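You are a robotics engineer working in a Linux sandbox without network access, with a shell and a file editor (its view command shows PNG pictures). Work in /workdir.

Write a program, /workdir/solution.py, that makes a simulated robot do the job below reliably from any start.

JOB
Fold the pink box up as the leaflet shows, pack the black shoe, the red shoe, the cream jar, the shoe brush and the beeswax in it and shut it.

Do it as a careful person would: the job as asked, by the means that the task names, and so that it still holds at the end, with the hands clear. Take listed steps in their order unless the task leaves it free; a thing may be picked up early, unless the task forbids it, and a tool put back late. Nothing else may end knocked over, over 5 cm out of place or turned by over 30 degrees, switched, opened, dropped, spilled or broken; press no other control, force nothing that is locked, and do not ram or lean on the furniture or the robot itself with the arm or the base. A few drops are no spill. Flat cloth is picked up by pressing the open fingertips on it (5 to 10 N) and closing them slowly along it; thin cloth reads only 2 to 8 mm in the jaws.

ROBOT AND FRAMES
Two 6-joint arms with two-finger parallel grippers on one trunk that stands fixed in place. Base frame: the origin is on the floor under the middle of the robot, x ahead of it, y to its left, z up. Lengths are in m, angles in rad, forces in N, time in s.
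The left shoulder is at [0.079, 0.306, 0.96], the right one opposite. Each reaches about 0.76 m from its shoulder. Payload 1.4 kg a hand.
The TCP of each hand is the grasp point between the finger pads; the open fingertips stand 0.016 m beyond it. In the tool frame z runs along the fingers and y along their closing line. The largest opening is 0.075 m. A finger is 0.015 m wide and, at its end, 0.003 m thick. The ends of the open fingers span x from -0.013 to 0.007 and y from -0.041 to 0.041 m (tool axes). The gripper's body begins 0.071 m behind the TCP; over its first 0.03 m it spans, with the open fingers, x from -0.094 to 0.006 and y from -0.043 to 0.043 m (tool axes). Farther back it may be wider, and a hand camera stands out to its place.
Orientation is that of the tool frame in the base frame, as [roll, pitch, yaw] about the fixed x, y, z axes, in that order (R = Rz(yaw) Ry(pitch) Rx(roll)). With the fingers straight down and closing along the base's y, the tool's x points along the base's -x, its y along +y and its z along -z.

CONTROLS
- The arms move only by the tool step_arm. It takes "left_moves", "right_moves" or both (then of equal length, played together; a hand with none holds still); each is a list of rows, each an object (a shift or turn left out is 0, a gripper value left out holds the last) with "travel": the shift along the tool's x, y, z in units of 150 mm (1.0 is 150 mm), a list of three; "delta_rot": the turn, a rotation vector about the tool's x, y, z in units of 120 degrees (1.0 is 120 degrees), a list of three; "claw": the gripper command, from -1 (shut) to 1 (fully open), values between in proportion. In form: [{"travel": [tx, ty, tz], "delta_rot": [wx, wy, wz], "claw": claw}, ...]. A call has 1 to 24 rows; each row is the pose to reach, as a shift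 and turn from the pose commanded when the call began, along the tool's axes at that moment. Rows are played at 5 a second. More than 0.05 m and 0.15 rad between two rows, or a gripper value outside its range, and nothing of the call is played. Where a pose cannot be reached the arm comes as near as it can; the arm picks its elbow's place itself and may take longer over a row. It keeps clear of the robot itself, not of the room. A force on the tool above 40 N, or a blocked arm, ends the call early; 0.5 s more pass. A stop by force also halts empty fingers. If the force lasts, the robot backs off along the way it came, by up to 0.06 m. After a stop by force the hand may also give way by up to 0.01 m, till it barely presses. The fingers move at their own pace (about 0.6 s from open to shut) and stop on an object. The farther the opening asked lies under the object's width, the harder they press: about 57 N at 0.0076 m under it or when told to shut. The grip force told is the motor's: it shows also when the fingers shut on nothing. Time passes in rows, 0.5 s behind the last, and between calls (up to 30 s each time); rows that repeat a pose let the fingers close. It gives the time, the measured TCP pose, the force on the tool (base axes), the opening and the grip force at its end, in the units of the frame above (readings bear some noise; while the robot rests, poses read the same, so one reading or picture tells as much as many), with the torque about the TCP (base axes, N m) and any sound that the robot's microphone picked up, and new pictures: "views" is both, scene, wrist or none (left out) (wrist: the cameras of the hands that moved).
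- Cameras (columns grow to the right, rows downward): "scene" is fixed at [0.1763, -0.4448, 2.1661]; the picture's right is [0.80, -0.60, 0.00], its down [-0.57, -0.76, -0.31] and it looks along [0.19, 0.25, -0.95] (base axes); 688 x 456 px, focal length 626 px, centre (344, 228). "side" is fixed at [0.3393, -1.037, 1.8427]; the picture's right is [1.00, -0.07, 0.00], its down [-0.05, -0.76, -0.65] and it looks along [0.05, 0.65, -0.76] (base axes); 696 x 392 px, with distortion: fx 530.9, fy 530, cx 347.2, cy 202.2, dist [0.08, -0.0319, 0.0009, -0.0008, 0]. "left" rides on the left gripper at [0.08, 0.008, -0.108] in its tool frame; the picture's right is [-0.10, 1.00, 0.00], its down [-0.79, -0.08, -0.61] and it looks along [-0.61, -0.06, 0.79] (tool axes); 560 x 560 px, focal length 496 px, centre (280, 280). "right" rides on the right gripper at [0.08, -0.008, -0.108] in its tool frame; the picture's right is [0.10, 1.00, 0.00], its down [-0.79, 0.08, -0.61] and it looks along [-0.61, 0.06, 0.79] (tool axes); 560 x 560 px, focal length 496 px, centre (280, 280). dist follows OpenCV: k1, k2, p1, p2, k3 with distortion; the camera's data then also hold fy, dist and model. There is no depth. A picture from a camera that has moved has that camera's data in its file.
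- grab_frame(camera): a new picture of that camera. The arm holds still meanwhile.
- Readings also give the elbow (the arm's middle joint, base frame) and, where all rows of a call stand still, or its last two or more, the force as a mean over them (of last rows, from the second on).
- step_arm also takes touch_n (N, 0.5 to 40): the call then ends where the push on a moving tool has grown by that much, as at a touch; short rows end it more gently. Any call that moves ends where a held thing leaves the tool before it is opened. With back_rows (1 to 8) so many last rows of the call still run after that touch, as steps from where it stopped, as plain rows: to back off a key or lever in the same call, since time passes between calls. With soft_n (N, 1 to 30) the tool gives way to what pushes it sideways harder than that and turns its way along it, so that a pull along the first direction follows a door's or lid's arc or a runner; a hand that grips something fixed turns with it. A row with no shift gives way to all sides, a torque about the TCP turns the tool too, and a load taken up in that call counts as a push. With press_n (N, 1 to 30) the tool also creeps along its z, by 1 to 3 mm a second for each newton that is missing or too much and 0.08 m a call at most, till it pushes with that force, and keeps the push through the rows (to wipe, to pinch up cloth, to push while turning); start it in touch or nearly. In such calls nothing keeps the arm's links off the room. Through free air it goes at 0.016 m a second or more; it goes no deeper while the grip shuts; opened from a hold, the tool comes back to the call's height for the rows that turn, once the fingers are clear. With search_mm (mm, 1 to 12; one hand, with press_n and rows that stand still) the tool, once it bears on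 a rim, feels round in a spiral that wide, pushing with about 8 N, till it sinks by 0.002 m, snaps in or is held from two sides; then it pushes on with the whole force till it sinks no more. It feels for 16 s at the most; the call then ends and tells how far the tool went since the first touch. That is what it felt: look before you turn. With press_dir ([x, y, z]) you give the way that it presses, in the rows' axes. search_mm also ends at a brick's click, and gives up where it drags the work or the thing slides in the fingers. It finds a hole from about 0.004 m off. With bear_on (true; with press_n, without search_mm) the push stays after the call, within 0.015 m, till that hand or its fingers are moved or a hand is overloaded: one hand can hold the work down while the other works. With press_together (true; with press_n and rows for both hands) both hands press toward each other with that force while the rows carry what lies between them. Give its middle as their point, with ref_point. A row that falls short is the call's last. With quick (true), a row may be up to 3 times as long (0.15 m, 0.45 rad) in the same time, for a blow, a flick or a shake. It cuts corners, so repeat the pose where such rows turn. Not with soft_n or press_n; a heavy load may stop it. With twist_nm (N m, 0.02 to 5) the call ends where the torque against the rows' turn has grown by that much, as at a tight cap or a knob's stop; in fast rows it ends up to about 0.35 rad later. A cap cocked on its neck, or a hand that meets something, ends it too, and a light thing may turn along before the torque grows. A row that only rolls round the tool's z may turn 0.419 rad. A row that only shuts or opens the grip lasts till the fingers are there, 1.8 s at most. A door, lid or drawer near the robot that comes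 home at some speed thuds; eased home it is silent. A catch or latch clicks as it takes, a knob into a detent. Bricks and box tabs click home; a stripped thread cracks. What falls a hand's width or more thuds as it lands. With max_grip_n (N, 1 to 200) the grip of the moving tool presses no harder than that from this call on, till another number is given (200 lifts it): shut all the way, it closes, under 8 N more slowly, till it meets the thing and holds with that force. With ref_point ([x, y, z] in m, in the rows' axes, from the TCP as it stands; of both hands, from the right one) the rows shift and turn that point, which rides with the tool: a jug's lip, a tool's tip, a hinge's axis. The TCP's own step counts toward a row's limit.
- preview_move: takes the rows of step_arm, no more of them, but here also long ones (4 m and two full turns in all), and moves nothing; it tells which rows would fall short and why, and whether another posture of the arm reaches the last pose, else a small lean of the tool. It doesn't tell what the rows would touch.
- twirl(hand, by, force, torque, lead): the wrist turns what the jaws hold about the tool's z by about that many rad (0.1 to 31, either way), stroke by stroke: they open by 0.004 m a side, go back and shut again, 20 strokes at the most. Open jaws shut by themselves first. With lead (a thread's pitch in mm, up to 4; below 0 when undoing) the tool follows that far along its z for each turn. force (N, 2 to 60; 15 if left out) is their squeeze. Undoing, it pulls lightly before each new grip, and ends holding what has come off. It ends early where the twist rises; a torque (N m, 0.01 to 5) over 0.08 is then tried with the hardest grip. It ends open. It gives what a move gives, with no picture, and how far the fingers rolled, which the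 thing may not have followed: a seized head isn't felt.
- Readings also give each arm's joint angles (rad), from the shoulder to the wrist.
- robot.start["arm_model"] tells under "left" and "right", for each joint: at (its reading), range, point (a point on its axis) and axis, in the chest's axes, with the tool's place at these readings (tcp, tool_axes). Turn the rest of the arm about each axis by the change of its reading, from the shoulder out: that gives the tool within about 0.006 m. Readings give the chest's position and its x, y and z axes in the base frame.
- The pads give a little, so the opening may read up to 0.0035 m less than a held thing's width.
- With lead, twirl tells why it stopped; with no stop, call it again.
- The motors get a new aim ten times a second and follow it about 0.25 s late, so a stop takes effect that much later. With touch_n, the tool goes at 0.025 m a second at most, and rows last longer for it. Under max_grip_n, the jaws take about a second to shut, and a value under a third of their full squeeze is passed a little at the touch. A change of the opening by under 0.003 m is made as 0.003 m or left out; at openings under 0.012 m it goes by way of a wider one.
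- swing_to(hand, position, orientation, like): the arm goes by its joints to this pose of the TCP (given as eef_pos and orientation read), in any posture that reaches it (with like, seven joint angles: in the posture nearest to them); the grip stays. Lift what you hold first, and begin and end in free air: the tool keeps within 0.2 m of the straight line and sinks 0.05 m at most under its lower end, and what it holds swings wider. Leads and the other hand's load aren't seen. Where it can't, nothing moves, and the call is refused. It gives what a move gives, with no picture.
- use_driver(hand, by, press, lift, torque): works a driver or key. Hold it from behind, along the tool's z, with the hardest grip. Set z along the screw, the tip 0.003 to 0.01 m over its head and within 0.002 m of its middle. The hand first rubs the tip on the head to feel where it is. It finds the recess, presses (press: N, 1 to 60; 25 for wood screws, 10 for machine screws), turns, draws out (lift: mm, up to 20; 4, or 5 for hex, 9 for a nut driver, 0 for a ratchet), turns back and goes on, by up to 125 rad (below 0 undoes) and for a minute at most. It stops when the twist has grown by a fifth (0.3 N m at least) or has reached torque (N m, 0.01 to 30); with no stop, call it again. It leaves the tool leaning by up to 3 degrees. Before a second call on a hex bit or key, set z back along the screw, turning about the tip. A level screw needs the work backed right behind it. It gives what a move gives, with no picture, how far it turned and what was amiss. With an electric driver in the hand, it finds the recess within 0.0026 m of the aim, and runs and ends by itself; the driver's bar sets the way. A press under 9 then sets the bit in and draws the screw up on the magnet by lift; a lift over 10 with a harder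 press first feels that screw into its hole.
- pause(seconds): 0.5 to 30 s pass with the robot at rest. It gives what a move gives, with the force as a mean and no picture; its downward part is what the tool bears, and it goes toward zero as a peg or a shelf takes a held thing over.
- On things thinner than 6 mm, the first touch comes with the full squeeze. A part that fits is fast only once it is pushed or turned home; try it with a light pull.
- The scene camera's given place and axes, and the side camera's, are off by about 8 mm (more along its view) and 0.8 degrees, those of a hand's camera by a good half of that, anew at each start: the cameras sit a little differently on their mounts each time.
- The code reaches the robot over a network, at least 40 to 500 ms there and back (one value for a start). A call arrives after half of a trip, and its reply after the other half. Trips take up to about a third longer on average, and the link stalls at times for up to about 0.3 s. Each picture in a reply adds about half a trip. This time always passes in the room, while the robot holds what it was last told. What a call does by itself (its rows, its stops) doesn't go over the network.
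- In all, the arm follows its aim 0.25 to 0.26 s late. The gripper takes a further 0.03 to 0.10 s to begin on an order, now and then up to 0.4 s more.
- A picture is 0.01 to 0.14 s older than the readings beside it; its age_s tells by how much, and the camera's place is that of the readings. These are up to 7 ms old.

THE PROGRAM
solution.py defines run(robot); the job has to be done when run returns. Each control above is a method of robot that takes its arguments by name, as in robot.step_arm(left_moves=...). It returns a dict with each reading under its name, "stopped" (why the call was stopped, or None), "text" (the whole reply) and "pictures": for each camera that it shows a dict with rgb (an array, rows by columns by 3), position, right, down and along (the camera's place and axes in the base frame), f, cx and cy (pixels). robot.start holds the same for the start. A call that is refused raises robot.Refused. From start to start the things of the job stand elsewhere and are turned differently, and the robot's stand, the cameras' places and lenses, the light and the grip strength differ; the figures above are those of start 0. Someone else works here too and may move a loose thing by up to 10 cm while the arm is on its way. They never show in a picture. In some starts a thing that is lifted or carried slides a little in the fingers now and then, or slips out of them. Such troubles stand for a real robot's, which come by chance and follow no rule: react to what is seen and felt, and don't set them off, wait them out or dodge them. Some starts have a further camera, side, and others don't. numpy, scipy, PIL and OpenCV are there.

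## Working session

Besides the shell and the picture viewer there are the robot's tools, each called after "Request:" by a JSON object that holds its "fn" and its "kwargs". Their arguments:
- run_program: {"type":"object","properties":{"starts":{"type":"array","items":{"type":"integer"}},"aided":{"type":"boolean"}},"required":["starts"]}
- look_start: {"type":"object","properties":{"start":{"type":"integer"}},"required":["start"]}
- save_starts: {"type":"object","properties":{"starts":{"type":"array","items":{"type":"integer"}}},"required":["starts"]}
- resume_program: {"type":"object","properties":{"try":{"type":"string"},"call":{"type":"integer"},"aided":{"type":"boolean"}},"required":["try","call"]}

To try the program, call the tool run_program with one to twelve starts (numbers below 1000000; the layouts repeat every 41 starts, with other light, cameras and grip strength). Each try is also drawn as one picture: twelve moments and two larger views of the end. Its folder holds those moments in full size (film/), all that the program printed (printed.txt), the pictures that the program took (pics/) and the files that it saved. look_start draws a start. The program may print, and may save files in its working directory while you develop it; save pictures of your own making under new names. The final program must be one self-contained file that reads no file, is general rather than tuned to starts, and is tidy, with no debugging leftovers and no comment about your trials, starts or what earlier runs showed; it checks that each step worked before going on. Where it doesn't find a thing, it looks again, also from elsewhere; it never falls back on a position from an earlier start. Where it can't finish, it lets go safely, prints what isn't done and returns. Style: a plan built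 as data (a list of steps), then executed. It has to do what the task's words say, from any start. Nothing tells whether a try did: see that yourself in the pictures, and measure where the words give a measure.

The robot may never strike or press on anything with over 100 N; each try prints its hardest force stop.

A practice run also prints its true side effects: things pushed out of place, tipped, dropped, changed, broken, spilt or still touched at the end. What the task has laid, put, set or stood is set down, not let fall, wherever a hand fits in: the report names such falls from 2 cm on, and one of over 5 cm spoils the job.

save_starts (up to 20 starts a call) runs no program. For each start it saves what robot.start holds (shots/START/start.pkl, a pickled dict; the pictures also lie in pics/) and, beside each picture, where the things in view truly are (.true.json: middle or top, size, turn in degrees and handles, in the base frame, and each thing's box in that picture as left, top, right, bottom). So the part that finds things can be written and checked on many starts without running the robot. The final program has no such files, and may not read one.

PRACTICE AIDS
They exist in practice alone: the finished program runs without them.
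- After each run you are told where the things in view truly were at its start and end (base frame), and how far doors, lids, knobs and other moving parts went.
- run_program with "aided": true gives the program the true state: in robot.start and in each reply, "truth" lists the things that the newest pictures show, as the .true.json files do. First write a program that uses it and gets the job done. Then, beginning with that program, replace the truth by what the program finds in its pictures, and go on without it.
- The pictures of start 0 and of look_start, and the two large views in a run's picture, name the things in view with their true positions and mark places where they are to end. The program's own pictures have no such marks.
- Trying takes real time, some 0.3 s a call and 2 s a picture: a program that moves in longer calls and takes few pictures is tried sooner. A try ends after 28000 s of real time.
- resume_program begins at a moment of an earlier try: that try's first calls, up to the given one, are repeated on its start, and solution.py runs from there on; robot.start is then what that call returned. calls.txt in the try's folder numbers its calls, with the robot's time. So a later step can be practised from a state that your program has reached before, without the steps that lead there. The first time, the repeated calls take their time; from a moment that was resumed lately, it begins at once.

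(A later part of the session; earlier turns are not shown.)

```bash
cd /workdir && cat > hin.py <<'E'
import pickle,glob,sys
for d in sorted(glob.glob(f'runs/{sys.argv[1]}_*')):
    L=open(d+'/log.txt').read().split('\n')
    i=[k for k,l in enumerate(L) if '== STAGE 8' in l]
    if not i: continue
    c=[l for l in L[i[0]:] if l.startswith('CHECK')][0].split()[1]
    t=pickle.load(open(f'{d}/ck_{c}.pkl','rb'))['truth']
    print(d[5:],c,' '.join('%s %.1f'%(''.join(w[0] for w in k[9:].split()).upper(),v['now']) for k,v in t.items() if 'now' in v))
E
python3 hin.py 104; python3 hin.py 099; python3 -c "
import pickle
t=pickle.load(open('runs/104_start7/ck_0038.pkl','rb'))['truth'] if False else None
"; grep -n "SR\|SL" runs/104_start7/log.txt | sed -n '$p' | cut -c1-200; cat src/h_pack.py
```

```text
104_start0 0719 IW 100.6 LFE 89.5 LLW 87.3 WT 78.2 LBE 89.1 LF 67.4 L -0.6 BW 30.3 LS 88.4 RLW 87.6 FW 89.4 RBE 88.6 RFE 89.9 RS 88.1
104_start13 0692 RLW 86.6 RBE 87.1 L -0.4 BW 31.5 RS 88.0 LF 67.2 LBE 88.8 LS 88.3 LLW 87.2 RFE 89.9 FW 89.5 WT 76.7 LFE 89.5 IW 102.0
104_start21 0737 LLW 86.8 LBE 86.9 L -0.5 BW 31.7 LF 67.7 LS 88.3 IW 105.0 WT 73.6 LFE 89.5 FW 89.6 RLW 86.7 RBE 88.7 RS 88.3 RFE 89.5
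104_start22 0695 IW 101.8 WT 76.9 RFE 89.9 FW 89.5 RS 88.1 LFE 89.5 RBE 84.4 RLW 87.5 LF 67.3 L -0.5 LS 88.3 LBE 88.7 BW 32.1 LLW 87.1
104_start3 0703 LLW 88.3 LFE 89.5 IW 99.7 LBE 87.6 WT 79.1 L -0.2 FW 89.4 LF 67.9 BW 31.4 LS 88.4 RFE 89.5 RLW 87.6 RBE 89.1 RS 88.4
104_start4 0688 IW 101.3 WT 77.4 FW 89.4 BW 32.6 L -0.8 RFE 89.5 RBE 89.1 RLW 88.1 LFE 89.5 RS 89.5 LF 68.3 LBE 88.8 LLW 87.8 LS 88.4
104_start7 0652 LLW 87.1 LBE 89.1 L -0.7 LF 67.9 BW 32.7 LS 88.4 RLW 86.9 LFE 89.5 RBE 86.8 RS 88.0 FW 89.5 WT 76.8 IW 101.9 RFE 89.9
099_start0 0688 IW 100.8 LFE 89.5 LLW 76.8 WT 78.0 LBE 89.4 LF 67.3 L -0.6 BW 29.2 LS 88.4 RLW 75.5 FW 89.4 RBE 89.5 RFE 89.5 RS 89.4
099_start18 0595 IW 100.2 WT 78.6 FW 89.4 LFE 89.6 LS 88.2 RFE 89.5 RS 88.6 BW 30.1 L -0.5 RLW 79.9 LF 68.1 RBE 89.1 LLW 83.7 LBE 81.0
099_start22 0621 IW 100.7 WT 78.0 RFE 89.9 FW 89.4 RS 88.1 LFE 89.5 RBE 83.8 RLW 74.6 LF 67.2 L -0.4 LS 90.2 LBE 88.9 BW 30.9 LLW 83.5
099_start4 0735 IW 100.1 WT 78.7 FW 89.4 BW 30.1 L -0.6 RFE 89.5 RBE 89.3 RLW 77.0 LFE 89.8 RS 89.1 LF 67.7 LBE 89.1 LLW 79.9 LS 88.2
099_start7 0611 LLW 83.7 LBE 89.0 L -0.8 LF 66.5 BW 32.1 LS 88.4 RLW 77.0 LFE 89.5 RBE 85.5 RS 88.1 FW 89.4 WT 77.3 IW 101.4 RFE 89.9
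683:  survey [ 314.9   73.7 -178.6] SL94 SR92 FL86 FR86 BL91 BR91 FW90 WT80 IW100 BW45 LID40 WL95 WR92 FLAP77 | 311 98 z741 yaw-179 t0  missing [] bla[  7 -24] bee[  4 -30] cre[  3 -34] sho[  2 -29] r
# ---------------------------------------------------------------- handling the things

SLOTS = {"black shoe": (47, -24, 0), "red shoe": (47, 32, 0), "cream jar": (-82, -20, 0),
         "shoe brush": (-62, 40, 0), "beeswax": (-35, -20, 90)}
HOVER = 80.0


class Grasp(Way):
    """The jaws take a thing across, pitched along it. If they come skewed or tilted, they turn it their way as they shut."""

    def __init__(self, name, across, pitch, along, skew=0, tilt=0, play=15):
        long, wide, high = THINGS[name]
        self.frame, self.kind = np.eye(4), (across % 180 * (long > wide), pitch, along)
        self.width = long if abs(sin(across)) > 0.9 else wide
        self.gap = min(self.width / cos(skew) + 2 * play, OPEN)
        spot = shift(z=max(high / 2, 14, 12 + self.gap / 2 * abs(sin(tilt)))) @ rz(across) @ shift(along)
        hand = DOWN @ ry(pitch) @ shift(z=10 - TIP)
        self.held, self.turn = spot @ hand, rz(skew) @ spot @ rx(tilt) @ hand
        self.cost = abs(pitch) / 10 + abs(skew) / 4 + abs(tilt) / 3 + abs(along) / 6 + (15 - play) / 4 + (self.width > wide)

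    def at(self, height, gap):
        return Pose(self.frame @ shift(z=height) @ self.turn, gap)

    def outline(self):
        return [self.at(height, self.gap) for height in (HOVER, 35, 0)]


@functools.cache
def grasps(name, plain):
    """The ways to pick a thing up, plain or of all kinds, and the ways to set it down."""
    long, wide, _ = THINGS[name]
    turns = range(0, 360, 30 if long == wide else 90 if long < 60 else 180)
    choices = list(itertools.product(turns, range(-45, 46, 15), (0,) if plain or long < 60 else (0, -long // 5, long // 5)))
    skews = (0,) if long == wide else (0, -15, 15, -30, 30)
    manners = itertools.product(skews, (0,) if plain else (0, -12, 12, -24, 24), (15,) if plain else (15, 5))
    picks = [Grasp(name, *choice, *manner) for manner in manners for choice in choices]
    return Ways(picks, NOTHING), [Grasp(name, *choice, play=1) for choice in choices]


class Transfers:
    """The ways in which either hand can pick a thing up, to choose from for a goal."""

    def __init__(self, cell, name, obstacles):
        for plain in (True, False):
            picks, places = grasps(name, plain)
            found = {arm: picks.open_to(arm, cell.things[name], obstacles, -3 if plain else 4) for arm in cell.arms.values()}
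            self.hope = max((room - pick.cost for options in found.values() for pick, room, _ in options), default=-np.inf)
            if self.hope > 8:
                break
        self.allowance = np.clip(8 - self.hope, 0, 30)      # a thing that is hard to take is taken all the same
        self.hope, self.options, self.easy = self.hope + self.allowance, [], False
        for arm, options in found.items():
            best = {pick.kind: (room, pick.given(arm, cell.things[name])) for pick, room, _ in reversed(options)}
            if best:
                self.options.append((arm, best, Ways([place for place in places if place.kind in best], NOTHING)))
            self.easy |= plain and any(abs(pick.kind[1]) <= 15 and room > 7 for room, pick in best.values())

    def best(self, goal, obstacles, least, spare):
        """The best score above the least, and the pick and the place that have it."""
        best = least, []
        for arm, picks, places in self.options:
            for place, room, _ in places.open_to(arm, goal, obstacles, spare):
                its_room, pick = picks[place.kind]
                score = min(min(room, its_room) - pick.cost + self.allowance, room)
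                if score > best[0]:
                    best = score, [pick, place.given(arm, goal)]
        return best


def look_for(cell, view, name, expected):
    """A thing's pose near where it is expected, turned as little from that as can be. A grazing view tells nothing."""
    score, seen = see_thing(view, cell.world, name, [expected[:2, 3]], 26, expected[2, 3] - TABLE)
    print("  look", name, "%.2f" % score, None if seen is None else place_of(seen) - place_of(expected), "%.0f" % steepness(cell.world.camera(view)[:3, 3], expected[:3, 3]))  #D
    if score > LIKELY[name] and steepness(cell.world.camera(view)[:3, 3], expected[:3, 3]) > 38:
        return shift(*seen[:3, 3]) @ rz(place_of(expected)[2] + wrap(place_of(seen)[2] - place_of(expected)[2], min(LOOKS[name][3], 180)))


def aim_at(cell, view, name, pick):
    """Make sure that the thing still lies where the pick expects it, and let the pick follow it."""
    seen = look_for(cell, view, name, pick.frame)
    if seen is None:
        del cell.things[name]
    else:
        cell.things[name] = seen
    expect(seen is not None and (apart(seen, pick.frame) < (20, 20)).all(), f"the {name} is not where it was")
    pick.frame = seen


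def pick_up(cell, name, pick):
    arm = pick.arm
    park(cell, OTHER[arm.hand])
    aim_at(cell, peek(arm, apply(pick.frame, (0, 0, 15)), pick.at(HOVER, OPEN).tool), name, pick)
    travel(arm, pick.at(HOVER, pick.gap))
    arm.move(pick.at(45, pick.gap))
    if steepness(apply(arm.tool(), EYE), pick.frame[:3, 3]) > 45:
        aim_at(cell, cell.look(arm.hand), name, pick)
        arm.move(pick.at(40, pick.gap))
    arm.settle(1.5)
    arm.move(pick.at(0, pick.gap), step=12)
    show("astride", pick)
    expect(pick.miss()[2] < 6, f"the fingers came down on the {name}")
    arm.move(*[pick.at(0, 0.0)] * 7, max_grip_n=20)
    show("gripped", pick)
    expect(-10 < arm.gap() - pick.width < 9, f"the {name} is not between the jaws")
    arm.load = apply(inverse(pick.held), thing_points(name))
    arm.move(pick.at(15, 0.0), pick.at(50, 0.0), step=15, holding=True)


def set_down(cell, name, place):
    """Lower the thing to its place, allowing for how it has slid in the jaws. Tells whether it is seen to lie there."""
    arm, goal = place.arm, place.frame
    travel(arm, place.at(50, 0.0))
    arm.settle(1.5)
    expect(arm.gap() > 10, f"the {name} slipped from the jaws")
    held = arm.tool() @ inverse(place.held)
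    held = box_at(*place_of(held)) @ shift(z=held[2, 3] - TABLE)
    seen = look_for(cell, cell.look(arm.hand), name, held)
    if seen is not None:
        slid, turned = apply(inverse(arm.tool()), seen[:3, 3]) - apply(inverse(arm.tool()), held[:3, 3]), apart(seen, held)[1]
        if abs(slid[1]) < 5 and turned < 16 and max(length(slid), turned) > 3:
            place.frame = goal @ inverse(seen) @ held
    cell.things[name] = goal
    arm.move(place.at(40, 0.0), place.at(10, 0.0), place.at(-2, 0.0), step=10, holding=True)
    show("down", place)
    expect(place.miss()[2] < 7, f"the {name} did not come down to its place")
    gap = arm.gap() + 10
    arm.move(*[place.at(-1, gap)] * 3, max_grip_n=200)
    arm.load = None
    arm.move(place.at(35, gap), place.at(HOVER, gap), step=15)
    seen = look_for(cell, cell.look(arm.hand), name, goal)
    if seen is not None and (apart(seen, goal) < (20, 25)).all():
        cell.things[name] = seen
        return True
    return False


def slots(cell, name, box):
    """A thing's places in the box: one, or two while it is empty. At the first the shoes lie to the left."""
    ends = [np.sign(pose[0, 3] * SLOTS[other][0]) for other, pose in cell.packed.items()][:1]
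    x, y, yaw = SLOTS[name]
    return [box @ shift(x * end, y, CARD) @ rz(yaw) for end in ends or np.copysign(1, box[1, 0]) * np.array([1, -1])]


def take_stock(cell):
    """Count as packed what lies in the folded box, near enough to its place there."""
    box = cell.world.box()
    for name, pose in list(cell.things.items()) if cell.world.angle("inner wall") > 80 else ():
        if any((apart(pose, slot, min(LOOKS[name][3], 180)) < (22, 28)).all() for slot in slots(cell, name, box)):
            cell.packed[name] = shift(z=CARD) @ inverse(box) @ box_at(*place_of(cell.things.pop(name)))


def transfer(cell, name, pick, place):
    """Take a thing into the box or to another place on the table; if it will not go there, take it back."""
    pick_up(cell, name, pick)
    del cell.things[name]
    try:
        if set_down(cell, name, place):
            take_stock(cell)
    except (Stuck, cell.robot.Refused):
        cell.things.pop(name, None)
        if pick.arm.load is not None and pick.arm.gap() > 10:
            set_down(cell, name, pick)
        raise
    cell.put_aside.add(name)


class Space:
    """The part of the table that the box and the hands are going to need."""

    def __init__(self, cell, boxes, poses=()):
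        points = surface(cell.world.angles(), lowest=0)
        floor = np.r_[points[points[:, 2] < 50, :2], grid(range(-100, 101, 25), range(-50, 51, 25))]
        floor = apply(np.array([cell.world.box(), *boxes]), np.c_[floor, np.zeros(len(floor))])[..., :2]
        self.floor, self.poses = cKDTree(floor.reshape(-1, 2)), stack(poses) if poses else None

    def room(self, points):
        """How much room a thing, given as points, leaves."""
        room = self.floor.query(points[:, :2])[0].min() - 14
        return room if self.poses is None else min(room, hand_clearance(self.poses.tool, self.poses.gap, points).min() - 6)


def ways_aside(cell, name, space):
    """The pick and place that take a thing out of a space: far from the table's middle, but in easy reach."""
    obstacles = cell.obstacles(name)
    goals = box_at(*grid(np.arange(cell.near_edge + 34, 600, 25), np.arange(cell.left_edge - 34, -600, -25), range(0, 180, 30)).T)
    points = apply(goals, thing_points(name)[::3])
    crowding = np.maximum(45 - cKDTree(obstacles).query(points, distance_upper_bound=50)[0].min(1), 0)
    reach = np.min([length(goals[:, :2, 3] - foot[:2, 3]) for foot in FOOT.values()], 0)
    costs = np.maximum(400 - length(goals[:, :2, 3] - (390, 0)), 0) / 15 + crowding / 4 + np.maximum(abs(reach - 340) - 120, 0) / 8
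    usable = (cell.inside_table(points).min(1) > 8) & (crowding < 25) & (space.floor.query(points[..., :2], distance_upper_bound=30)[0].min(1) > 24)
    transfers, best = Transfers(cell, name, obstacles), (-np.inf, [])
    for i in sorted(np.flatnonzero(usable), key=costs.__getitem__):
        if min(transfers.hope, 14) - costs[i] <= best[0]:
            break
        if space.room(points[i]) > 10:
            score, ways = transfers.best(goals[i], obstacles, max(best[0] + costs[i], 0), -10)
            best = max(best, (min(score, 14) - costs[i] if ways else -np.inf, ways), key=lambda option: option[0])
    if best[1]: print("== aside", name, "%.0f" % best[0], best[1][0].arm.hand, place_of(cell.things[name]), place_of(best[1][1].frame))  #D
    return best[1]


def make_room(cell, space):
    """Put aside what lies in a space; tells whether anything did."""
    rooms = {name: space.room(apply(pose, thing_points(name))) for name, pose in cell.things.items()}
    crowding = sorted((name for name in rooms if rooms[name] < 0), key=rooms.get, reverse=True)
    for name in crowding:
        ways = ways_aside(cell, name, space)
        expect(ways, f"there is no place to put the {name} aside")
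        transfer(cell, name, *ways)
    return bool(crowding)
```

```bash
cd /workdir && python3 - <<'E'
import pickle,glob
for f in sorted(glob.glob('runs/104_start7/view_06[5-9]*.pkl')):
    v=pickle.load(open(f,'rb')); t=v['truth']
    print(f[-8:-4],v['camera'],' '.join('%s %.1f'%(''.join(w[0] for w in k[9:].split()).upper(),x['now']) for k,x in sorted(t.items()) if 'now' in x and k in v['seen'] and ('side' in k or 'wing' in k or 'back' in k)), [round(c*1000) for c in t['pink box']['centre']], t['pink box']['yaw'])
E
cat vdev.py; cat src/i_move.py; grep -n "" runs/104_start7/log.txt | sed -n 384,402p | cut -c1-200
```

```text
0652 scene  [412, 57, 741] 126.0
0654 left BW 32.7 RBE 86.8 RLW 86.9 RS 88.0 [412, 57, 741] 126.0
0665 scene LLW 87.0 [387, -71, 741] 150.0
0666 scene LLW 87.0 [387, -71, 741] 150.0
0672 left LLW 87.0 RLW 86.8 RS 91.5 [387, -71, 741] 150.0
0675 right LLW 87.0 RBE 87.1 RS 91.5 [387, -71, 742] 150.0
0687 left BW 90.6 LBE 90.2 LLW 87.0 RBE 90.3 [400, -52, 741] 149.0
0688 scene BW 90.6 LBE 90.2 LLW 87.0 RBE 90.3 [400, -52, 741] 149.0
import pickle,glob,json,sys,os
os.environ['OMP_NUM_THREADS']='1'
exec('\n'.join(l for f in sorted(glob.glob('/workdir/src/*.py')) for l in open(f).read().split('\n') if not l.endswith('#D')))
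np.set_printoptions(precision=1,suppress=True,linewidth=200)
def start_view(n):
    s=pickle.load(open(f'shots/{n}/start.pkl','rb')); v=View('scene',s['pictures']['scene']); v.raw=s['pictures']['scene']['rgb']
    T={t['name']:t for t in json.load(open(f'shots/{n}/pics/000_scene.true.json'))['things']}
    return s,v,T
def saved_view(f):
    d=pickle.load(open(f,'rb')); rgb=d['rgb'] if 'rgb' in d else cv2.imdecode(d['png'],1)
    v=View(d['camera'],dict(f=d['focal'],cx=d['centre'][0],cy=d['centre'][1],right=(1,0,0),down=(0,1,0),along=(0,0,1),position=(0,0,0),rgb=rgb))
    v.mount,v.joints,v.gap,v.raw=d['mount'],d['joints'],d['gap'],rgb
    W=World(); W.state,W.covariance=d['state'].copy(),d['cov'].copy()
    return v,W,d
def V(run,start,call): return saved_view(f'runs/{run:03d}_start{start}/view_{call:04d}.pkl')
def mont(I,cols,name='v/a.png',size=None):
    I=[np.clip(i,0,255).astype(np.uint8) for i in I]; I=[i if i.ndim==3 else np.dstack([i]*3) for i in I]
    size=size or I[0].shape[1::-1]; I=[cv2.resize(i,size,interpolation=cv2.INTER_AREA) if i.shape[1::-1]!=size else i for i in I]; I+=[I[0]*0]*(-len(I)%cols)
    cv2.imwrite(name,np.vstack([np.hstack(I[k:k+cols]) for k in range(0,len(I),cols)])[...,::-1])
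def overlay(v,W,k=1):
    im=cv2.resize(v.raw,None,fx=k,fy=k,interpolation=cv2.INTER_CUBIC); tc=inverse(W.camera(v))
    for n,p in W.panels().items():
        pts=apply(tc@p,[(x,y,1.5) for x,y in PANELS[n][3]])
        if (pts[:,2]>20).all(): cv2.polylines(im,[np.round(((v.pixels(pts)+.5)*k-.5)*16).astype(np.int32)],True,(0,255,0),1,cv2.LINE_AA,4)
    return im
def crop(v,W,centre,half,k=3,im=None):
    c=v.pixels(apply(inverse(W.camera(v)),np.array(centre,float)))
    return cv2.resize(cv2.getRectSubPix(v.raw if im is None else im,(2*half,2*half),tuple(map(float,c))),None,fx=k,fy=k,interpolation=cv2.INTER_CUBIC)
def cal_view(n,Ws=[None]):
    if Ws[0] is None: Ws[0]=pickle.load(open('v/worlds.pkl','rb'))
    s,v,T=start_view(n); W=World(); W.state,W.covariance=Ws[0][n][0].copy(),Ws[0][n][1].copy(); return s,v,T,W
def true_pose(t,name):
    x,y,z=np.array(t['centre'])*1000; return shift(x,y,z-THINGS[name][2]/2)@rz(t['yaw']+(90 if 'shoe' in name[-4:] else 0))
# ---------------------------------------------------------------- moving the box

def glide(stops):
    """The box's poses, at most 20 mm and 5 degrees apart, on the straight ways between places."""
    stops = np.array(stops)
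    legs = [np.linspace(a, b, int(max(length((b - a)[:2]) / 20, abs(b - a)[2] / 5)) + 2)[1:] for a, b in zip(stops, stops[1:])]
    return box_at(*np.concatenate([stops[:1], *legs]).T)


def box_room(cell, boxes):
    """The room that the box has at some poses: to the fixtures, to the robot, and before it tips off the table."""
    points = apply(boxes, surface(cell.world.angles(), lowest=0)[::2])
    rooms = [cKDTree(cell.fixtures).query(points, distance_upper_bound=40)[0] - 5, distance_to(BEAM, points), points[..., 0] - 70,
             cell.inside_table(apply(boxes, [(0, 0, 0), (0, 55, 0)])) - 30]
    return np.min([room.min(-1) for room in rooms], 0)


class Routes:
    """The ways on which the box has room to go from where it is: straight, or by a spot on which it is turned."""

    def __init__(self, cell):
        self.cell, self.start, self.spans = cell, place_of(cell.world.box()), {}
        self.least = min(10, box_room(cell, cell.world.box()) - 2)

    def clear(self, boxes):
        return box_room(self.cell, boxes) >= self.least

    def span(self, spot):
        """The least and the greatest turn that the box can make on a spot."""
        if spot not in self.spans:
            self.spans[spot] = 1, -1
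            if self.clear(glide([self.start, (*spot, self.start[2])])).all():
                clear = self.clear(box_at(*spot, self.start[2] + np.arange(0, 361, 6)))
                self.spans[spot] = 6 - 6 * np.cumprod(clear[::-1]).sum(), 6 * np.cumprod(clear).sum() - 6
        return self.spans[spot]

    def to(self, goal):
        """The box's poses on the shortest way to a goal, if there is one."""
        start, goal, options = self.start, place_of(goal), []
        turn = wrap(goal[2] - start[2])
        for turn in (turn, turn - np.copysign(360, turn)):
            options += [(turn, None)] + [(turn, spot) for spot in itertools.product(range(300, 501, 25), range(-160, 241, 40))]

        def stops(turn, spot):
            return np.array([start] + ([(*spot, start[2]), (*spot, start[2] + turn)] if spot else []) + [(*goal[:2], start[2] + turn)])

        for turn, spot in sorted(options, key=lambda option: length(np.diff(stops(*option), axis=0) * (1, 1, 4)).sum()):
            if spot is None or self.span(spot)[0] <= turn <= self.span(spot)[1]:
                if self.clear(glide(stops(turn, spot)[-2:])).all():
                    return glide(stops(turn, spot))


class Press:
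    """Shut fingertips that press on a spot of the flat blank and take it along."""

    FORCE, DRAG = 9.0, 0.4
    SPOTS = [(panel.format(end), (sign * x, y)) for sign, end in zip((-1, 1), ENDS) for panel, x, y in (
        ("inner wall", 100, -140), ("front wall", 105, -91), ("{} front ear", 142, -94), ("{} back ear", 142, 88),
        ("back wall", 105, 88), ("{} wing", 133, 175), ("lid", 95, 130), ("lid", 95, 215), ("lid flap", 85, 252))]

    def __init__(self, arm, spot, lean):
        self.arm, self.spot, self.lean = arm, np.array([*spot, CARD]), lean

    def at(self, box, height=0.0, way=None):
        """Over the spot, or pressing on it and dragging it some way."""
        point, end = apply(box, self.spot) + (0, 0, height), np.array([-FINGER_END * np.sign(self.lean), 0, TIP])
        force = (0, 0, 0) if way is None else self.FORCE * (self.DRAG * unit(way) - (0, 0, 1))
        return Pose(shift(*point) @ upright(self.arm.hand, point, self.lean) @ shift(*-end), 0.0, force, end)

    def along(self, boxes):
        return [self.at(box, 0, way) for box, way in zip(boxes, np.gradient(apply(boxes, self.spot), axis=0))]


def best_slide(cell, boxes):
    """The two presses that can take the blank farthest through a row of poses, and how many poses that is."""
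    angles, options = cell.world.angles(), {}
    flat = [spot for panel, spot in Press.SPOTS if apply(unfold(np.eye(4), angles)[panel], (*spot, 0))[2] < 1.5]
    for hand, arm in cell.arms.items():
        presses = [Press(arm, spot, lean) for spot in flat for lean in (0, 15, 30)]
        poses = stack([stack([press.at(boxes[0], 60), *press.along(boxes)]) for press in presses])
        room, filled = sweep(arm, poses, cell.fixtures)
        room[:, 1:] = np.minimum(room[:, 1:], hand_clearance(inverse(boxes) @ poses.tool[:, 1:], poses.gap[:, 1:], surface(angles)))
        options[hand] = list(zip(presses, np.minimum.accumulate(room, 1), filled))
    pairs = []
    for (this, this_room, these), (that, that_room, those) in itertools.product(*options.values()):
        span, room = length(this.spot - that.spot), np.minimum(this_room, that_room)
        if span > 150 and room[2] > 5:
            cost = max(300 - span, 0) / 15 + (this.lean + that.lean) / 10
            pairs.append(((room > 5).sum() - 1, min(room[room > 5][-1], 12) - cost, [this, that], these, those))
    best = (1, 0, None)
    for count, score, presses, these, those in sorted(pairs, key=lambda pair: pair[:2], reverse=True):
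        if count > best[0]:
            clear = np.minimum.accumulate(between(these, those)) > 12
            best = max(best, (min(count, clear.sum() - 1), score, presses), key=lambda option: option[:2])
    return best[0], best[2]


def slide(cell, presses, boxes):
    def move(poses, **options):
        cell.move({press.arm: poses(press) for press in presses}, **options)

    park(cell)
    for press in presses:
        travel(press.arm, press.at(boxes[0], 60))
    check_box(cell, HANDS)
    move(lambda press: [press.at(boxes[0], 8)], step=20)
    move(lambda press: [press.at(boxes[0]), press.at(boxes[0], 0, np.zeros(3)), press.along(boxes)[0]], step=6)
    move(lambda press: press.along(boxes)[1:], step=11)
    cell.world.set_box(boxes[-1], 8, 3)
    move(lambda press: [press.at(boxes[-1], 0, np.zeros(3)), press.at(boxes[-1]), Pose(raised(press.arm, press.at(boxes[-1]).tool, 60))], step=12)


def best_carry(cell, boxes):
    """The pinch that can take the box farthest through a row of poses, and how many poses that is."""
    angles, best = cell.world.angles(), (1, -np.inf, None)
    sides = [f"{end} side" for end in ENDS if angles[f"{end} side"] > 75]
    walls = [crease_frame(angles, name) @ ry(4) @ shift(y=y, z=23) @ rz(90) for name in sides for y in (-35, 0, 35)]
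    ways = Ways(pinches(walls, CARD) + (front_pinches(-70, 0, 70) if angles["inner wall"] > 80 else []),
                np.r_[surface(angles, sides + FRONT), cell.contents()])
    for arm in cell.arms.values():
        rooms = dict(zip(ways.ways, ways.room))
        for count, box in enumerate(boxes, 1):
            rooms = {way: min(room, rooms[way]) for way, room, _ in ways.open_to(arm, box, cell.fixtures) if way in rooms and room > 5}
            if not rooms:
                break
            way = max(rooms, key=lambda way: rooms[way] - way.cost)
            best = max(best, (count, rooms[way] - way.cost, way.given(arm, boxes[0])), key=lambda option: option[:2])
    return best[0], best[2]


def carry(cell, pinch, boxes):
    with in_place(cell, pinch) as arm:
        take_hold(pinch)
        start = inverse(cell.world.box())
        arm.move(*[pinch.at(0, 1).moved(box @ start) for box in boxes[1:]], step=14, turn=5)
        arm.settle(1.5)
        pinch.frame = boxes[-1]
        cell.world.set_box(boxes[-1], 6, 2)
        let_go(pinch)


def bring_box(cell, goal):
    """Take the box to a goal leg by leg: by a wall if one stands, else by pressing on it."""
    for _ in range(8):
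        if (apart(cell.world.box(), goal) < (10, 4)).all():
            return
        boxes = Routes(cell).to(goal)
        expect(boxes is not None, "the box has no way to where it should go")
        walled = any(cell.world.angle(f"{end} side") > 75 for end in ENDS)
        count, means = (best_carry if walled else best_slide)(cell, boxes)
        expect(count > 1, "the hands cannot move the box on")
        print("== leg", place_of(boxes[0]), place_of(boxes[count - 1]), count, "of", len(boxes), means.arm.hand if walled else [(p.spot[:2], p.lean) for p in means])  #D
        start, leg = inverse(boxes[0]), boxes[:count]
        poses = [means.at(0).moved(box @ start) for box in leg] if walled else [pose for press in means for pose in press.along(leg)]
        if not make_room(cell, Space(cell, boxes, poses)):
            (carry if walled else slide)(cell, means, leg)
        survey(cell)
    raise Stuck("the box does not get to where it should go")


384:  646 down miss [-0.2 -0.8 -0.2] P [-0.2  0.3  0.3] g40 SR88 FR90 BL89 BR87 FW90 WT77 IW102 BW33
385:  look red shoe 0.18 [ 0.   1.  -6.4] 78
386:    see 652 scene 0.86
387:  survey [413.7  54.5 126.3] SL94 SR92 FL86 FR86 BL91 BR91 FW90 WT80 IW100 BW22 LID13 WL94 WR92 FLAP69 | 412 57 z741 yaw126 t0  missing [] bla[ 2 -1] bee[ 2 -3] cre[-1 -5] sho[-3 -4] red[ 2 -1]
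388:== STAGE 8 shut the lid
389:CHECKPOINT 0652 call 652 t1218 cpu55
390:== station [390. -75. 150.] 0.32
391:== leg [413.7  54.5 126.3] [390. -75. 150.] 8 of 8 left
392:    see 654 left 1.09
393:  check ['left'] True [1.9 0.4]
394:  656 hold miss [ 2.2 -1.1  7.6] P [-0.3 -1.3 -3.8] g2 SR92 FL90 FR90 BR87 FW89 WT77 IW101 BW33 WR87
395:    see 665 scene 0.56
396:    see 665 scene 0.58
397:    see 665 scene 0.57
398:    see 665 scene 0.38
399:Setback: the box cannot be made out
400:    see 666 scene 0.57
401:    see 666 scene 0.56
402:    see 666 scene 0.56
```

```bash
cd /workdir
python3 - <<'E'
from ed import *
between('j_shut.py','class Shoehorn(Finger):','def shut_ways(','''class Shoehorn(Finger):
    """The back of a finger folds the lid's flap in by its edge, and guides that down behind the front wall."""

    STAGES = ((23, 2, 65, 0.5), (23, -5, 58, 2.6), (23, -11, 53, 3.5), (22, -16, 50, 3.9))      # the lid's slope, x, z, push
    DESCENT = ((18, -16, 43, 3.9), (14, -15, 38, 3.7), (10, -14, 38, 3.2), (6, -13, 38, 3.0))

    def tip(self, x, z, push=0.0):
        return self.at(x + 2.7, z, 20, 60.0, (-push, 0), inner=True)

    def holds_flap(self):
        """Whether the finger is behind the front wall with the flap against it."""
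        return -22 < self.place()[0] < -7.5 and self.push()[0] < -1.8

    def outline(self):
        return [self.tip(32, 95), self.tip(22, 66), self.tip(*self.STAGES[-1][1:]), self.tip(*self.DESCENT[1][1:])]


''')
sub('j_shut.py','''FRONT + ["lid flap"])))''','''FRONT + ["lid", "lid flap"])))''')
between('j_shut.py','def steer_flap_in(','def shut_lid(','''def lead_lid(cell, sweep, horn, slope, x, z, push, within=2.0):
    """Bring the lid to a slope, with the force that this turns out to take, and the other hand to a place."""
    for _ in range(5):
        down = sweep.press + 0.7 * push
        cell.move({sweep.arm: [sweep.on_lid(slope, 45, -0.3 - max(0.75 * push, 0.38 * down - 1), down)],
                   horn.arm: [horn.tip(x, z, push)]}, step=4, turn=3)
        off = sweep.feel_lid()[0] - slope
        show(("A", slope, "%.1f %.1f" % (off, down)), sweep); show("   B", horn)  #D
        sweep.press = np.clip(sweep.press + np.clip(0.45 * off, -3, 3), 1.5, 18)
        if abs(off) < within:
            return True
    return False


def steer_flap_in(cell, sweep, horn):
    """One hand presses the lid down while the other holds its flap in. Tells whether that has gone inside."""
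    sweep.reach, sweep.press = sweep.feel_lid()[1], 3.5
    lead_lid(cell, sweep, horn, 23, 22, 66, 0, within=1.5)
    horn.arm.settle()
    for stage in horn.STAGES:
        lead_lid(cell, sweep, horn, *stage)
    for more in (1, 2):
        if horn.place()[0] > -10:
            lead_lid(cell, sweep, horn, *np.add(horn.STAGES[-1], (0, 0, 0, more)))
    inside = all(horn.holds_flap() and lead_lid(cell, sweep, horn, *stage, within=3.5) for stage in horn.DESCENT)
    x, z = horn.place()
    horn.arm.move(horn.tip(x - 2.7, z, 1.5), horn.tip(x + 2, max(z, 52)), horn.tip(32, 75), step=5)
    show(("out", inside), sweep)
    return inside


def press_home(sweep):
    """Press the lid right down and ease off. Tells whether it stays down."""
    arm = sweep.arm
    arm.move(sweep.on_lid(4, 20, 0, 12), sweep.on_lid(0, 0, 0, 13), sweep.on_lid(0, 0, 0, 13), step=4)
    show("home", sweep)
    arm.cell.call("pause", seconds=5)
    arm.move(sweep.on_lid(0, 0, 0, 0.1), sweep.on_lid(16, 0, 0, 0.1), step=3)
    arm.cell.call("pause", seconds=3)
    show("eased", sweep)
    return arm.push()[2] > -1.5


def tuck_flap(cell, sweep, horn):
    """The lid would spring open if it were let go, so it stays under the fingers till its flap is in and holds it."""
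    for _ in range(4):
        travel(horn.arm, horn.outline()[0])
        cell.world.set_angle("lid", 90 - sweep.feel_lid()[0], 3)
        with contextlib.suppress(Stuck):
            check_box(cell, [horn.arm.hand], sweep, horn)
        print("  lid felt", sweep.feel_lid(), believed(cell.world), truebox())  #D
        if steer_flap_in(cell, sweep, horn):
            park(cell, horn.arm.hand)
            if press_home(sweep):
                return sweep.arm.move(Pose(shift(z=50) @ sweep.arm.goal.tool), step=8)
        sweep.arm.move(sweep.on_lid(25, 45, -1.5, 3), step=4)
    raise Stuck("the lid's flap would not go in")


''')
E
cat > z1.py <<'E'
_show=show
def show(tag, f):
    _show(tag,f)
    if isinstance(f,(Sweep,Shoehorn)):
        h=' '.join(x for x in hinges().split() if x.startswith(('BW','LID','FLAP')))
        if hasattr(f,'place'): _print('     B',f.place(),f.push(),h)
        else: _print(tag,(f.arm.push()@f.frame[:3,:3])[::2],'r%.0f'%f.feel_lid()[1],end='' if isinstance(tag,tuple) and tag[0]=='A' else ' '+h+'\n')
PATIENCE=0
E
python3 dryrun.py 3 2>&1 | tail -3; cat dryrun.py | head -80
```

```text
3 The box is folded, packed and shut. | calls 501 cpu 21 legs 12 aside 10 setbacks 0 long 0 scores 22 22 14 14 22 22 20 17 13 20 13 14 16 22 18 12 15 12 15 6 18
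# python3 dryrun.py N [N...]: the whole plan against an ideal robot, with the surroundings seen in saved start N
import json, pickle, sys, time, os, traceback
src = ''.join(open('/workdir/src/' + f).read() for f in sorted(os.listdir('/workdir/src')) if f.endswith('.py')) + open('/workdir/dev.py').read()
open('/tmp/dry_src.py', 'w').write(src); exec(compile(src, '/tmp/dry_src.py', 'exec'))
verbose = os.environ.get('V')
class R:
    class Refused(Exception): pass
_rp = Arm.read_pose
Arm.read_pose = lambda s: forward(s.hand, s.plan(s.goal)[0]) if hasattr(s, 'trim') else _rp(s)
Arm.gap = lambda s: max(s.goal.gap, 2) if hasattr(s, 'trim') else 75
Arm.push = lambda s: s.goal.force
Arm.resume0 = Arm.resume
def _res(s):
    if not hasattr(s, 'trim'): s.resume0()
Arm.resume = _res
def fake(s, name, **a):
    DEV.calls += 1; s.clicks += 2 * (a.get('max_grip_n') == 15)
    for k in ('left_moves', 'right_moves'):
        last = np.eye(4)
        for m in a.get(k, []):
            p = nudge(np.r_[np.array(m['travel'])*150, np.array(m['delta_rot'])*120]); d = inverse(last) @ p; last = p
            if not (np.linalg.norm(d[:3,3]) < 50 and np.linalg.norm(turn_of(d)) < 8.59): LOG.append('ROW TOO LONG %s %s %s' % (d[:3,3], turn_of(d), [f.name for f in traceback.extract_stack()[-6:-1]]))
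    return dict(stopped=None, text='')
Cell.call = fake
LOG = []
def print(*a):
    if not str(a[0]).startswith((' ', 'CHECK')): LOG.append(' '.join(map(str, a)))
def truth_world(cell, n):
    T = {t['name']: t for t in json.load(open(f'/workdir/shots/{n}/pics/000_scene.true.json'))['things']}
    cell.near_edge, cell.left_edge, leaf, _ = pickle.load(open('/workdir/v/layouts.pkl', 'rb'))[int(n) if int(n) != 37 else 1]
    b = T['pink box inside']; cell.world.state[:3] = b['top'][0] * 1000, b['top'][1] * 1000, b['yaw']
    lasts = [(cell.near_edge + x, cell.left_edge + y) for x in (135, 280) for y in (-902, -990, -1075)]
    cell.fixtures = np.concatenate([apply(box_at(*leaf), LEAFLET)] + [apply(box_at(*l, 0), grid(range(-40, 41, 10), range(-24, 25, 8), (2, 28, 55))) for l in (lasts[:3] + lasts[4:])])
    for k in THINGS:
        t = T[k]; cell.things[k] = box_at(*(np.array(t['centre'][:2]) * 1000), t['yaw'] + (0 if t['size'][0] >= t['size'][1] else 90))
    cell.look = lambda c: None
def survey(cell, surroundings=False):
    if not len(cell.fixtures):
        truth_world(cell, R.n)
        LOG.append('near %.0f left %.0f box %s %s' % (cell.near_edge, cell.left_edge, cell.world.state[:3], {n[:3]: np.round(place_of(p)).astype(int).tolist() for n, p in cell.things.items()}))
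    park(cell); take_stock(cell)
def calibrate(cell, hand):
    for p in calibration_views(cell, hand, 14)[:7]: travel(cell.arms[hand], p)
    cell.arms[hand].calibrated = True
check_box = show = checkpoint = lambda *a: None
Sweep.feel_lid0 = Sweep.feel_lid
Sweep.feel_lid = lambda s, lean=45: (s.feel_lid0()[0] - 0.19 * length(s.arm.push()), s.feel_lid0()[1])
_shut = shut_lid
def _s(cell, *a):
    _shut(cell, *a); cell.world.set_angle('lid', 90, 1); cell.world.set_angle('back wall', 90, 1)
PLAN[-1][2][0].act = _s
look_for = lambda cell, view, name, expected: expected
def expect(c, t):
    if not c and any(k in t for k in ('no place', 'no way', 'cannot')): raise Stuck(t)
_withdraw = withdraw
def withdraw(cell):
    e = sys.exc_info()[2]
    if e: LOG.append('      at ' + ' '.join('%s:%d' % (f.name, f.lineno) for f in traceback.extract_tb(e)[2:]))
    for a in cell.arms.values(): a.load = None
    _withdraw(cell)
for n in sys.argv[1:] if __name__ == '__main__' else ():
    R.n = n; R.start = pickle.load(open(f'/workdir/shots/{n}/start.pkl', 'rb')); LOG.clear(); DEV.calls = DEV.stage = 0
    t = time.time()
    try: run(R())
    except Exception: LOG.append(traceback.format_exc())
    open(f'/workdir/v/dry_{n}.txt', 'w').write('\n'.join(LOG) + '\n')
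    if verbose: _print('\n'.join(LOG))
    sc = [int(l.split('score ')[1].split()[0]) for l in LOG if l.startswith('== DO')]
    _print(n, LOG[-1][:60].strip(), '| calls', DEV.calls, 'cpu %.0f' % (time.time()-t), 'legs', sum('== leg' in l for l in LOG), 'aside', sum('== aside' in l for l in LOG), 'setbacks', sum('Setback' in l for l in LOG), 'long', sum('TOO LONG' in l for l in LOG), 'scores', *sc, flush=True)
```

```bash
cd /workdir && cat > mk.sh <<'E'
#!/bin/bash
# ./mk.sh X.py [checkpoint.pkl ...]
cd /workdir; cat src/*.py dev.py $(echo $1 | tr , " ") > solution.py; shift
if [ -n "$1" ]; then echo "DEV.resume = []" >> solution.py; fi
for c in "$@"; do echo "DEV.resume.append('$(base64 -w0 $c)')" >> solution.py; python3 -c "import pickle;print('$c call',pickle.load(open('$c','rb'))['calls'])"; done
python3 -m py_compile solution.py
E
python3 - <<'E'
s=open('/workdir/dev.py').read()
s=s.replace("d = pickle.loads(base64.b64decode(DEV.resume)); cell","d = min((pickle.loads(base64.b64decode(r)) for r in DEV.resume), key=lambda d: abs(d.get('time', 0) - robot.start['time']) * ('time' in d) + sum(1000 * abs(np.array(t['centre']) - d['truth'][t['name']]['centre']).sum() for t in robot.start.get('truth') or [] if 'centre' in t and t['name'] in d['truth'])); cell")
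s=s.replace("calls=DEV.calls, stage=DEV.stage,","calls=DEV.calls, time=cell.readings['time'], stage=DEV.stage,")
open('/workdir/dev.py','w').write(s)
E
./mk.sh z1.py runs/104_start3/ck_0720.pkl runs/104_start22/ck_0695.pkl
```

```text
runs/104_start3/ck_0720.pkl call 720
runs/104_start22/ck_0695.pkl call 695
```

Request:
{"fn": "resume_program", "kwargs": {"try": "104_start3", "call": 720, "aided": true}}

```text
start 3: the program ran to its end; ended at 1341 s after 18 calls; force stops 0; side effects: none; picture: runs/105_start3/film.png
truly, at the start (base frame, m): pink box middle [0.441, -0.044, 0.741], turned 5.0 degrees; black shoe middle [0.668, 0.235, 0.755], turned -164.0 degrees; pink box inside top [0.441, -0.042, 0.743], turned 5.0 degrees; red shoe middle [0.498, 0.294, 0.755], turned -121.0 degrees; cream jar middle [0.452, -0.285, 0.755], turned -104.0 degrees; shoe brush middle [0.581, -0.284, 0.753], turned -113.0 degrees; beeswax middle [0.681, -0.281, 0.751], turned 173.0 degrees; pink box left lid wing middle [0.293, 0.119, 0.741], turned to 0.0 degrees (shut 90.0, open 0.0); pink box left front ear middle [0.309, -0.149, 0.741], turned to 0.0 degrees (shut 90.0, open 0.0); pink box inner wall middle [0.454, -0.181, 0.741], turned to 0.0 degrees (shut 90.0, open 0.0); pink box left back ear middle [0.292, 0.031, 0.741], turned to 0.0 degrees (shut 90.0, open 0.0); pink box wall top middle [0.452, -0.157, 0.741], turned to -0.0 degrees (shut 90.0, open 0.0); pink box lid middle [0.425, 0.129, 0.741], turned to -0.0 degrees (shut 90.0, open 0.0); pink box front wall middle [0.45, -0.134, 0.741], turned to -0.0 degrees (shut 90.0, open 0.0); pink box lid flap middle [0.417, 0.209, 0.741], turned to 0.0 degrees (shut 90.0, open 0.0); pink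 box back wall middle [0.433, 0.045, 0.741], turned to -0.0 degrees (shut 90.0, open 0.0)
truly, at the end (base frame, m): pink box middle [0.432, 0.087, 0.741], turned 82.0 degrees; black shoe middle [0.477, 0.005, 0.759], turned -179.0 degrees; pink box inside top [0.431, 0.087, 0.743], turned 82.0 degrees; red shoe middle [0.418, 0.002, 0.76], turned 179.0 degrees; cream jar middle [0.466, -0.135, 0.755], turned -90.0 degrees; shoe brush middle [0.4, -0.116, 0.753], turned -175.0 degrees; beeswax middle [0.475, -0.075, 0.76], turned -31.0 degrees; red last forepart middle [0.427, -0.53, 0.767], turned -90.0 degrees; green last forepart middle [0.426, -0.615, 0.767], turned -90.0 degrees; orange last forepart middle [0.426, -0.445, 0.767], turned -90.0 degrees; pink box right lid wing middle [0.277, 0.244, 0.742], turned to 0.2 degrees (shut 90.0, open 0.0); pink box right back ear middle [0.365, 0.24, 0.742], turned to 0.1 degrees (shut 90.0, open 0.0); yellow last forepart middle [0.571, -0.53, 0.767], turned -90.0 degrees; blue last forepart middle [0.571, -0.615, 0.767], turned -90.0 degrees
truly, parts that move: pink box left lid wing turns from 90 (shut) to 0 (open) degrees: 0 at the start, 0 to 0.1 on the way, 0 at the end; pink box left front ear turns from 90 (shut) to 0 (open) degrees: 0 at the start, -21.6 to 0.1 on the way, -0.7 at the end; pink box inner wall turns from 90 (shut) to 0 (open) degrees: 0 at the start, 0 to 0 on the way, -0 at the end; pink box left back ear turns from 90 (shut) to 0 (open) degrees: 0 at the start, -22 to 0.2 on the way, -0.7 at the end; pink box wall top turns from 90 (shut) to 0 (open) degrees: -0 at the start, -0 to 0.1 on the way, 0 at the end; pink box lid turns from 90 (shut) to 0 (open) degrees: -0 at the start, -0.3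 to 0.1 on the way, -0.2 at the end; pink box front wall turns from 90 (shut) to 0 (open) degrees: -0 at the start, -0 to 0.1 on the way, 0 at the end; pink box lid flap turns from 90 (shut) to 0 (open) degrees: 0 at the start, 0 to 0 on the way, -0 at the end
Setback: the box is not where it was
Not done: shut the lid
```

```bash
cd /workdir && W=200 ./sb.sh 104 8 "cannot follow" 12 0; echo ...; W=200 ./sb.sh 104 8 "slipped off" 12 0;  echo ...; W=200 ./sb.sh 104 8 "ear is not between" 42 3 | grep -v "check "
```

```text
 survey [ 331.3 -140. -72.4] SL44 | 337 -137 z741 yaw-72 t0 missing [] bla[-5 -6] red[-7 -5] cre[-10 -5] bee[-9 -4] sho[-9 -6]
== DO right side score 18 at [ 331.3 -140. -72.4] SideStroke r{sense1, along0, pitch20} Hold l{}
 check ['left', 'right'] True [1.4 0.1]
 122 hold miss [-3.5 -0.5 -3.3] P [ 1.4 -2.2 -21.7] g75 SL42
 check ['right', 'left'] True [1.1 0.1]
 128 anch tip [40.2 -1.6] P [-10.4 0.3 -2.3] g75 SL42
 129 10 tip [40.3 4.3] P [-10.6 0.1 1.5] g75 SL42 SR7
 130 14 tip [39.8 6.9] P [-10.8 -0. 2.3] g75 SL42 SR10
 131 18 tip [ 8.6 14.6] P [-4.6 -0.1 0.3] g75 SL42
 141 anch tip [40.2 -1.5] P [-7.3 -0. -2. ] g75 SL42
 142 up tip [-13.2 34.3] P [ 0.2 0.1 -0.1] g75 SL42
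 !! 143 right hand out of reach, approached as far as the arm can: row 2 (row 2: the arm would meet the other arm; short by 0.003 m and 0.07 rad)
Setback: an arm cannot follow its way
...
 survey [ 332.1 -140. -72.4] SL44 | 337 -136 z741 yaw-72 t0 missing [] bla[-5 -6] red[-7 -5] cre[-10 -5] bee[-9 -4] sho[-9 -6]
== DO right side score 18 at [ 332.1 -140. -72.4] SideStroke r{sense1, along0, pitch20} Hold l{}
 check ['left', 'right'] True [0.8 0.1]
 164 hold miss [-3.2 -1.1 -3. ] P [ 1.4 -2.2 -21.8] g75 SL42
 check ['right', 'left'] True [1.4 0.1]
 169 anch tip [40.2 -1.5] P [-10.5 0.1 -2. ] g75 SL42
 170 10 tip [39.9 5.2] P [-10.7 -0.1 1.4] g75 SL42 SR8
 171 14 tip [39.8 7.2] P [-10.8 -0. 2.2] g75 SL42 SR11
 172 18 tip [-4. 15.9] P [-2.5 -0.2 -0. ] g75 SL42
 178 anch tip [40.4 -1.5] P [-7.5 0.1 -2.1] g75 SL42
 179 up tip [-13.7 33.6] P [0.1 0.4 0.6] g75 SL42
 !! 180 right hand out of reach, approached as far as the arm can: row 2 (row 2: the arm would meet the other arm; short by 0.002 m and 0.052 rad)
Setback: the right side slipped off the finger
...
== leg [ 331.9 -139.4 -72.3] [ 320. -105. -75.] 3 of 3 [(array([-133., 175.]), 15), (array([142., 88.]), 0)]
 survey [ 322.8 -110.7 -74. ] SL44 | 328 -108 z742 yaw-74 t0 missing [] bla[-6 -6] red[-7 -5] cre[-10 -5] bee[-9 -4] sho[-9 -6]
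== DO right side score 17 at [ 322.8 -110.7 -74. ] SideStroke r{sense1, along0, pitch20} Hold l{}
 216 hold miss [-2.6 -1.2 -2.6] P [ 1.4 -2.2 -21.8] g75 SL42
 225 anch tip [40.6 -1.1] P [-10.4 -0. -2.1] g75 SL42
 226 10 tip [40.1 6.5] P [-10.7 -0.3 0.9] g75 SL42 SR11
 227 14 tip [40.1 8. ] P [-10.7 -0.2 1.9] g75 SL42 SR12
 228 18 tip [16.9 13.2] P [-5.8 -0.2 1.2] g75 SL42
 238 anch tip [40.7 -1.3] P [-7.5 0.1 -2.2] g75 SL42
 239 up tip [ 9.2 36.6] P [-4.9 -0.3 -1. ] g75 SL42 SR80
 survey [ 322.6 -110.8 -74. ] SL44 SR40 | 328 -107 z741 yaw-74 t0 SR38 missing [] bla[-6 -6] red[-7 -5] cre[-10 -5] bee[-9 -4] sho[-9 -6]
== station [ 320. -105. -75.] 0.61
== DO left side score 14 at [ 322.6 -110.8 -74. ] Clamp r{sense-1, along0, pitch0}
 249 astride tip [15.7 15. ] P [-0.2 -0.1 -0.2] g40 SL42
 250 clamped tip [-1. 24.5] P [ 1. 0.5 -2.6] g2 SL72
 252 over tip [-17.9 12.1] P [ 3.5 -0.6 -3.8] g2 SL151 FL-40 BL-40
 254 rel tip [ 6. 76.8] P [-0. -0.2 0.4] g24 FL-18 BL-19
 survey [ 323.9 -108.1 -74.4] SR40 FL-14 BL-12 | 329 -103 z742 yaw-74 t0 SR38 missing [] bla[-6 -6] red[-7 -5] cre[-10 -5] bee[-9 -5] sho[-9 -6]
== station [ 350. -105. -37.5] -0.04
== leg [ 323.9 -108.1 -74.4] [ 350. -105. -37.5] 12 of 12 right
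 261 hold miss [ 0.6 -0.5 0.8] P [ 0.2 0. -0.5] g2 FL-18 BL-19
 survey [ 351.6 -107.6 -37.3] SR41 FL-14 BL-20 | 357 -104 z742 yaw-37 t0 missing [] bla[-6 -7] red[-7 -5] cre[-10 -6] bee[-9 -5] sho[-9 -6]
== DO right side score 14 at [ 351.6 -107.6 -37.3] Clamp r{sense1, along0, pitch0}
 272 astride tip [15.7 15.3] P [-0.2 -0.2 -0.2] g40 SR38
 273 clamped tip [-1.3 25.1] P [ 0.8 -0.5 -2.5] g4 SR63
 squeezed 3.1
 !! 275 stopped in row 7 (right hand): the held thing left the tool; the commanded pose is now the measured one
 277 over tip [-17.8 7.8] P [ 1.1 0.1 -3.3] g0 SR13
 279 rel tip [ 5.8 76.1] P [ 0.1 -0.1 0.7] g24 SR25
 survey [329. -90.3 -38.5] FL-15 FR-12 BL-20 BR-12 | 335 -86 z741 yaw-38 t0 missing [] bla[-5 -7] red[-7 -5] cre[-9 -6] bee[-9 -5] sho[-9 -6]
== STAGE 2 fold the four ears in
== DO right front ear score 22 at [329. -90.3 -38.5] Grip r{pitch120, sense-1, ahead0} Hold l{}
 287 hold miss [-1. -0.3 -1.4] P [ 0.2 0.1 -7.1] g75 SR25 BL-19
 291 clamped miss [-0.4 -1.8 0.2] P [-0.1 0.4 0.4] g0 SR25 BL-19
Setback: the right front ear is not between the jaws
 survey [329.2 -89.9 -38.5] FL-15 FR-11 BL-20 BR-12 | 335 -86 z742 yaw-38 t0 missing [] bla[-5 -7] red[-7 -6] cre[-9 -6] bee[-8 -5] sho[-9 -6]
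== DO right front ear score 22 at [329.2 -89.9 -38.5] Grip r{pitch120, sense-1, ahead0} Hold l{}
```

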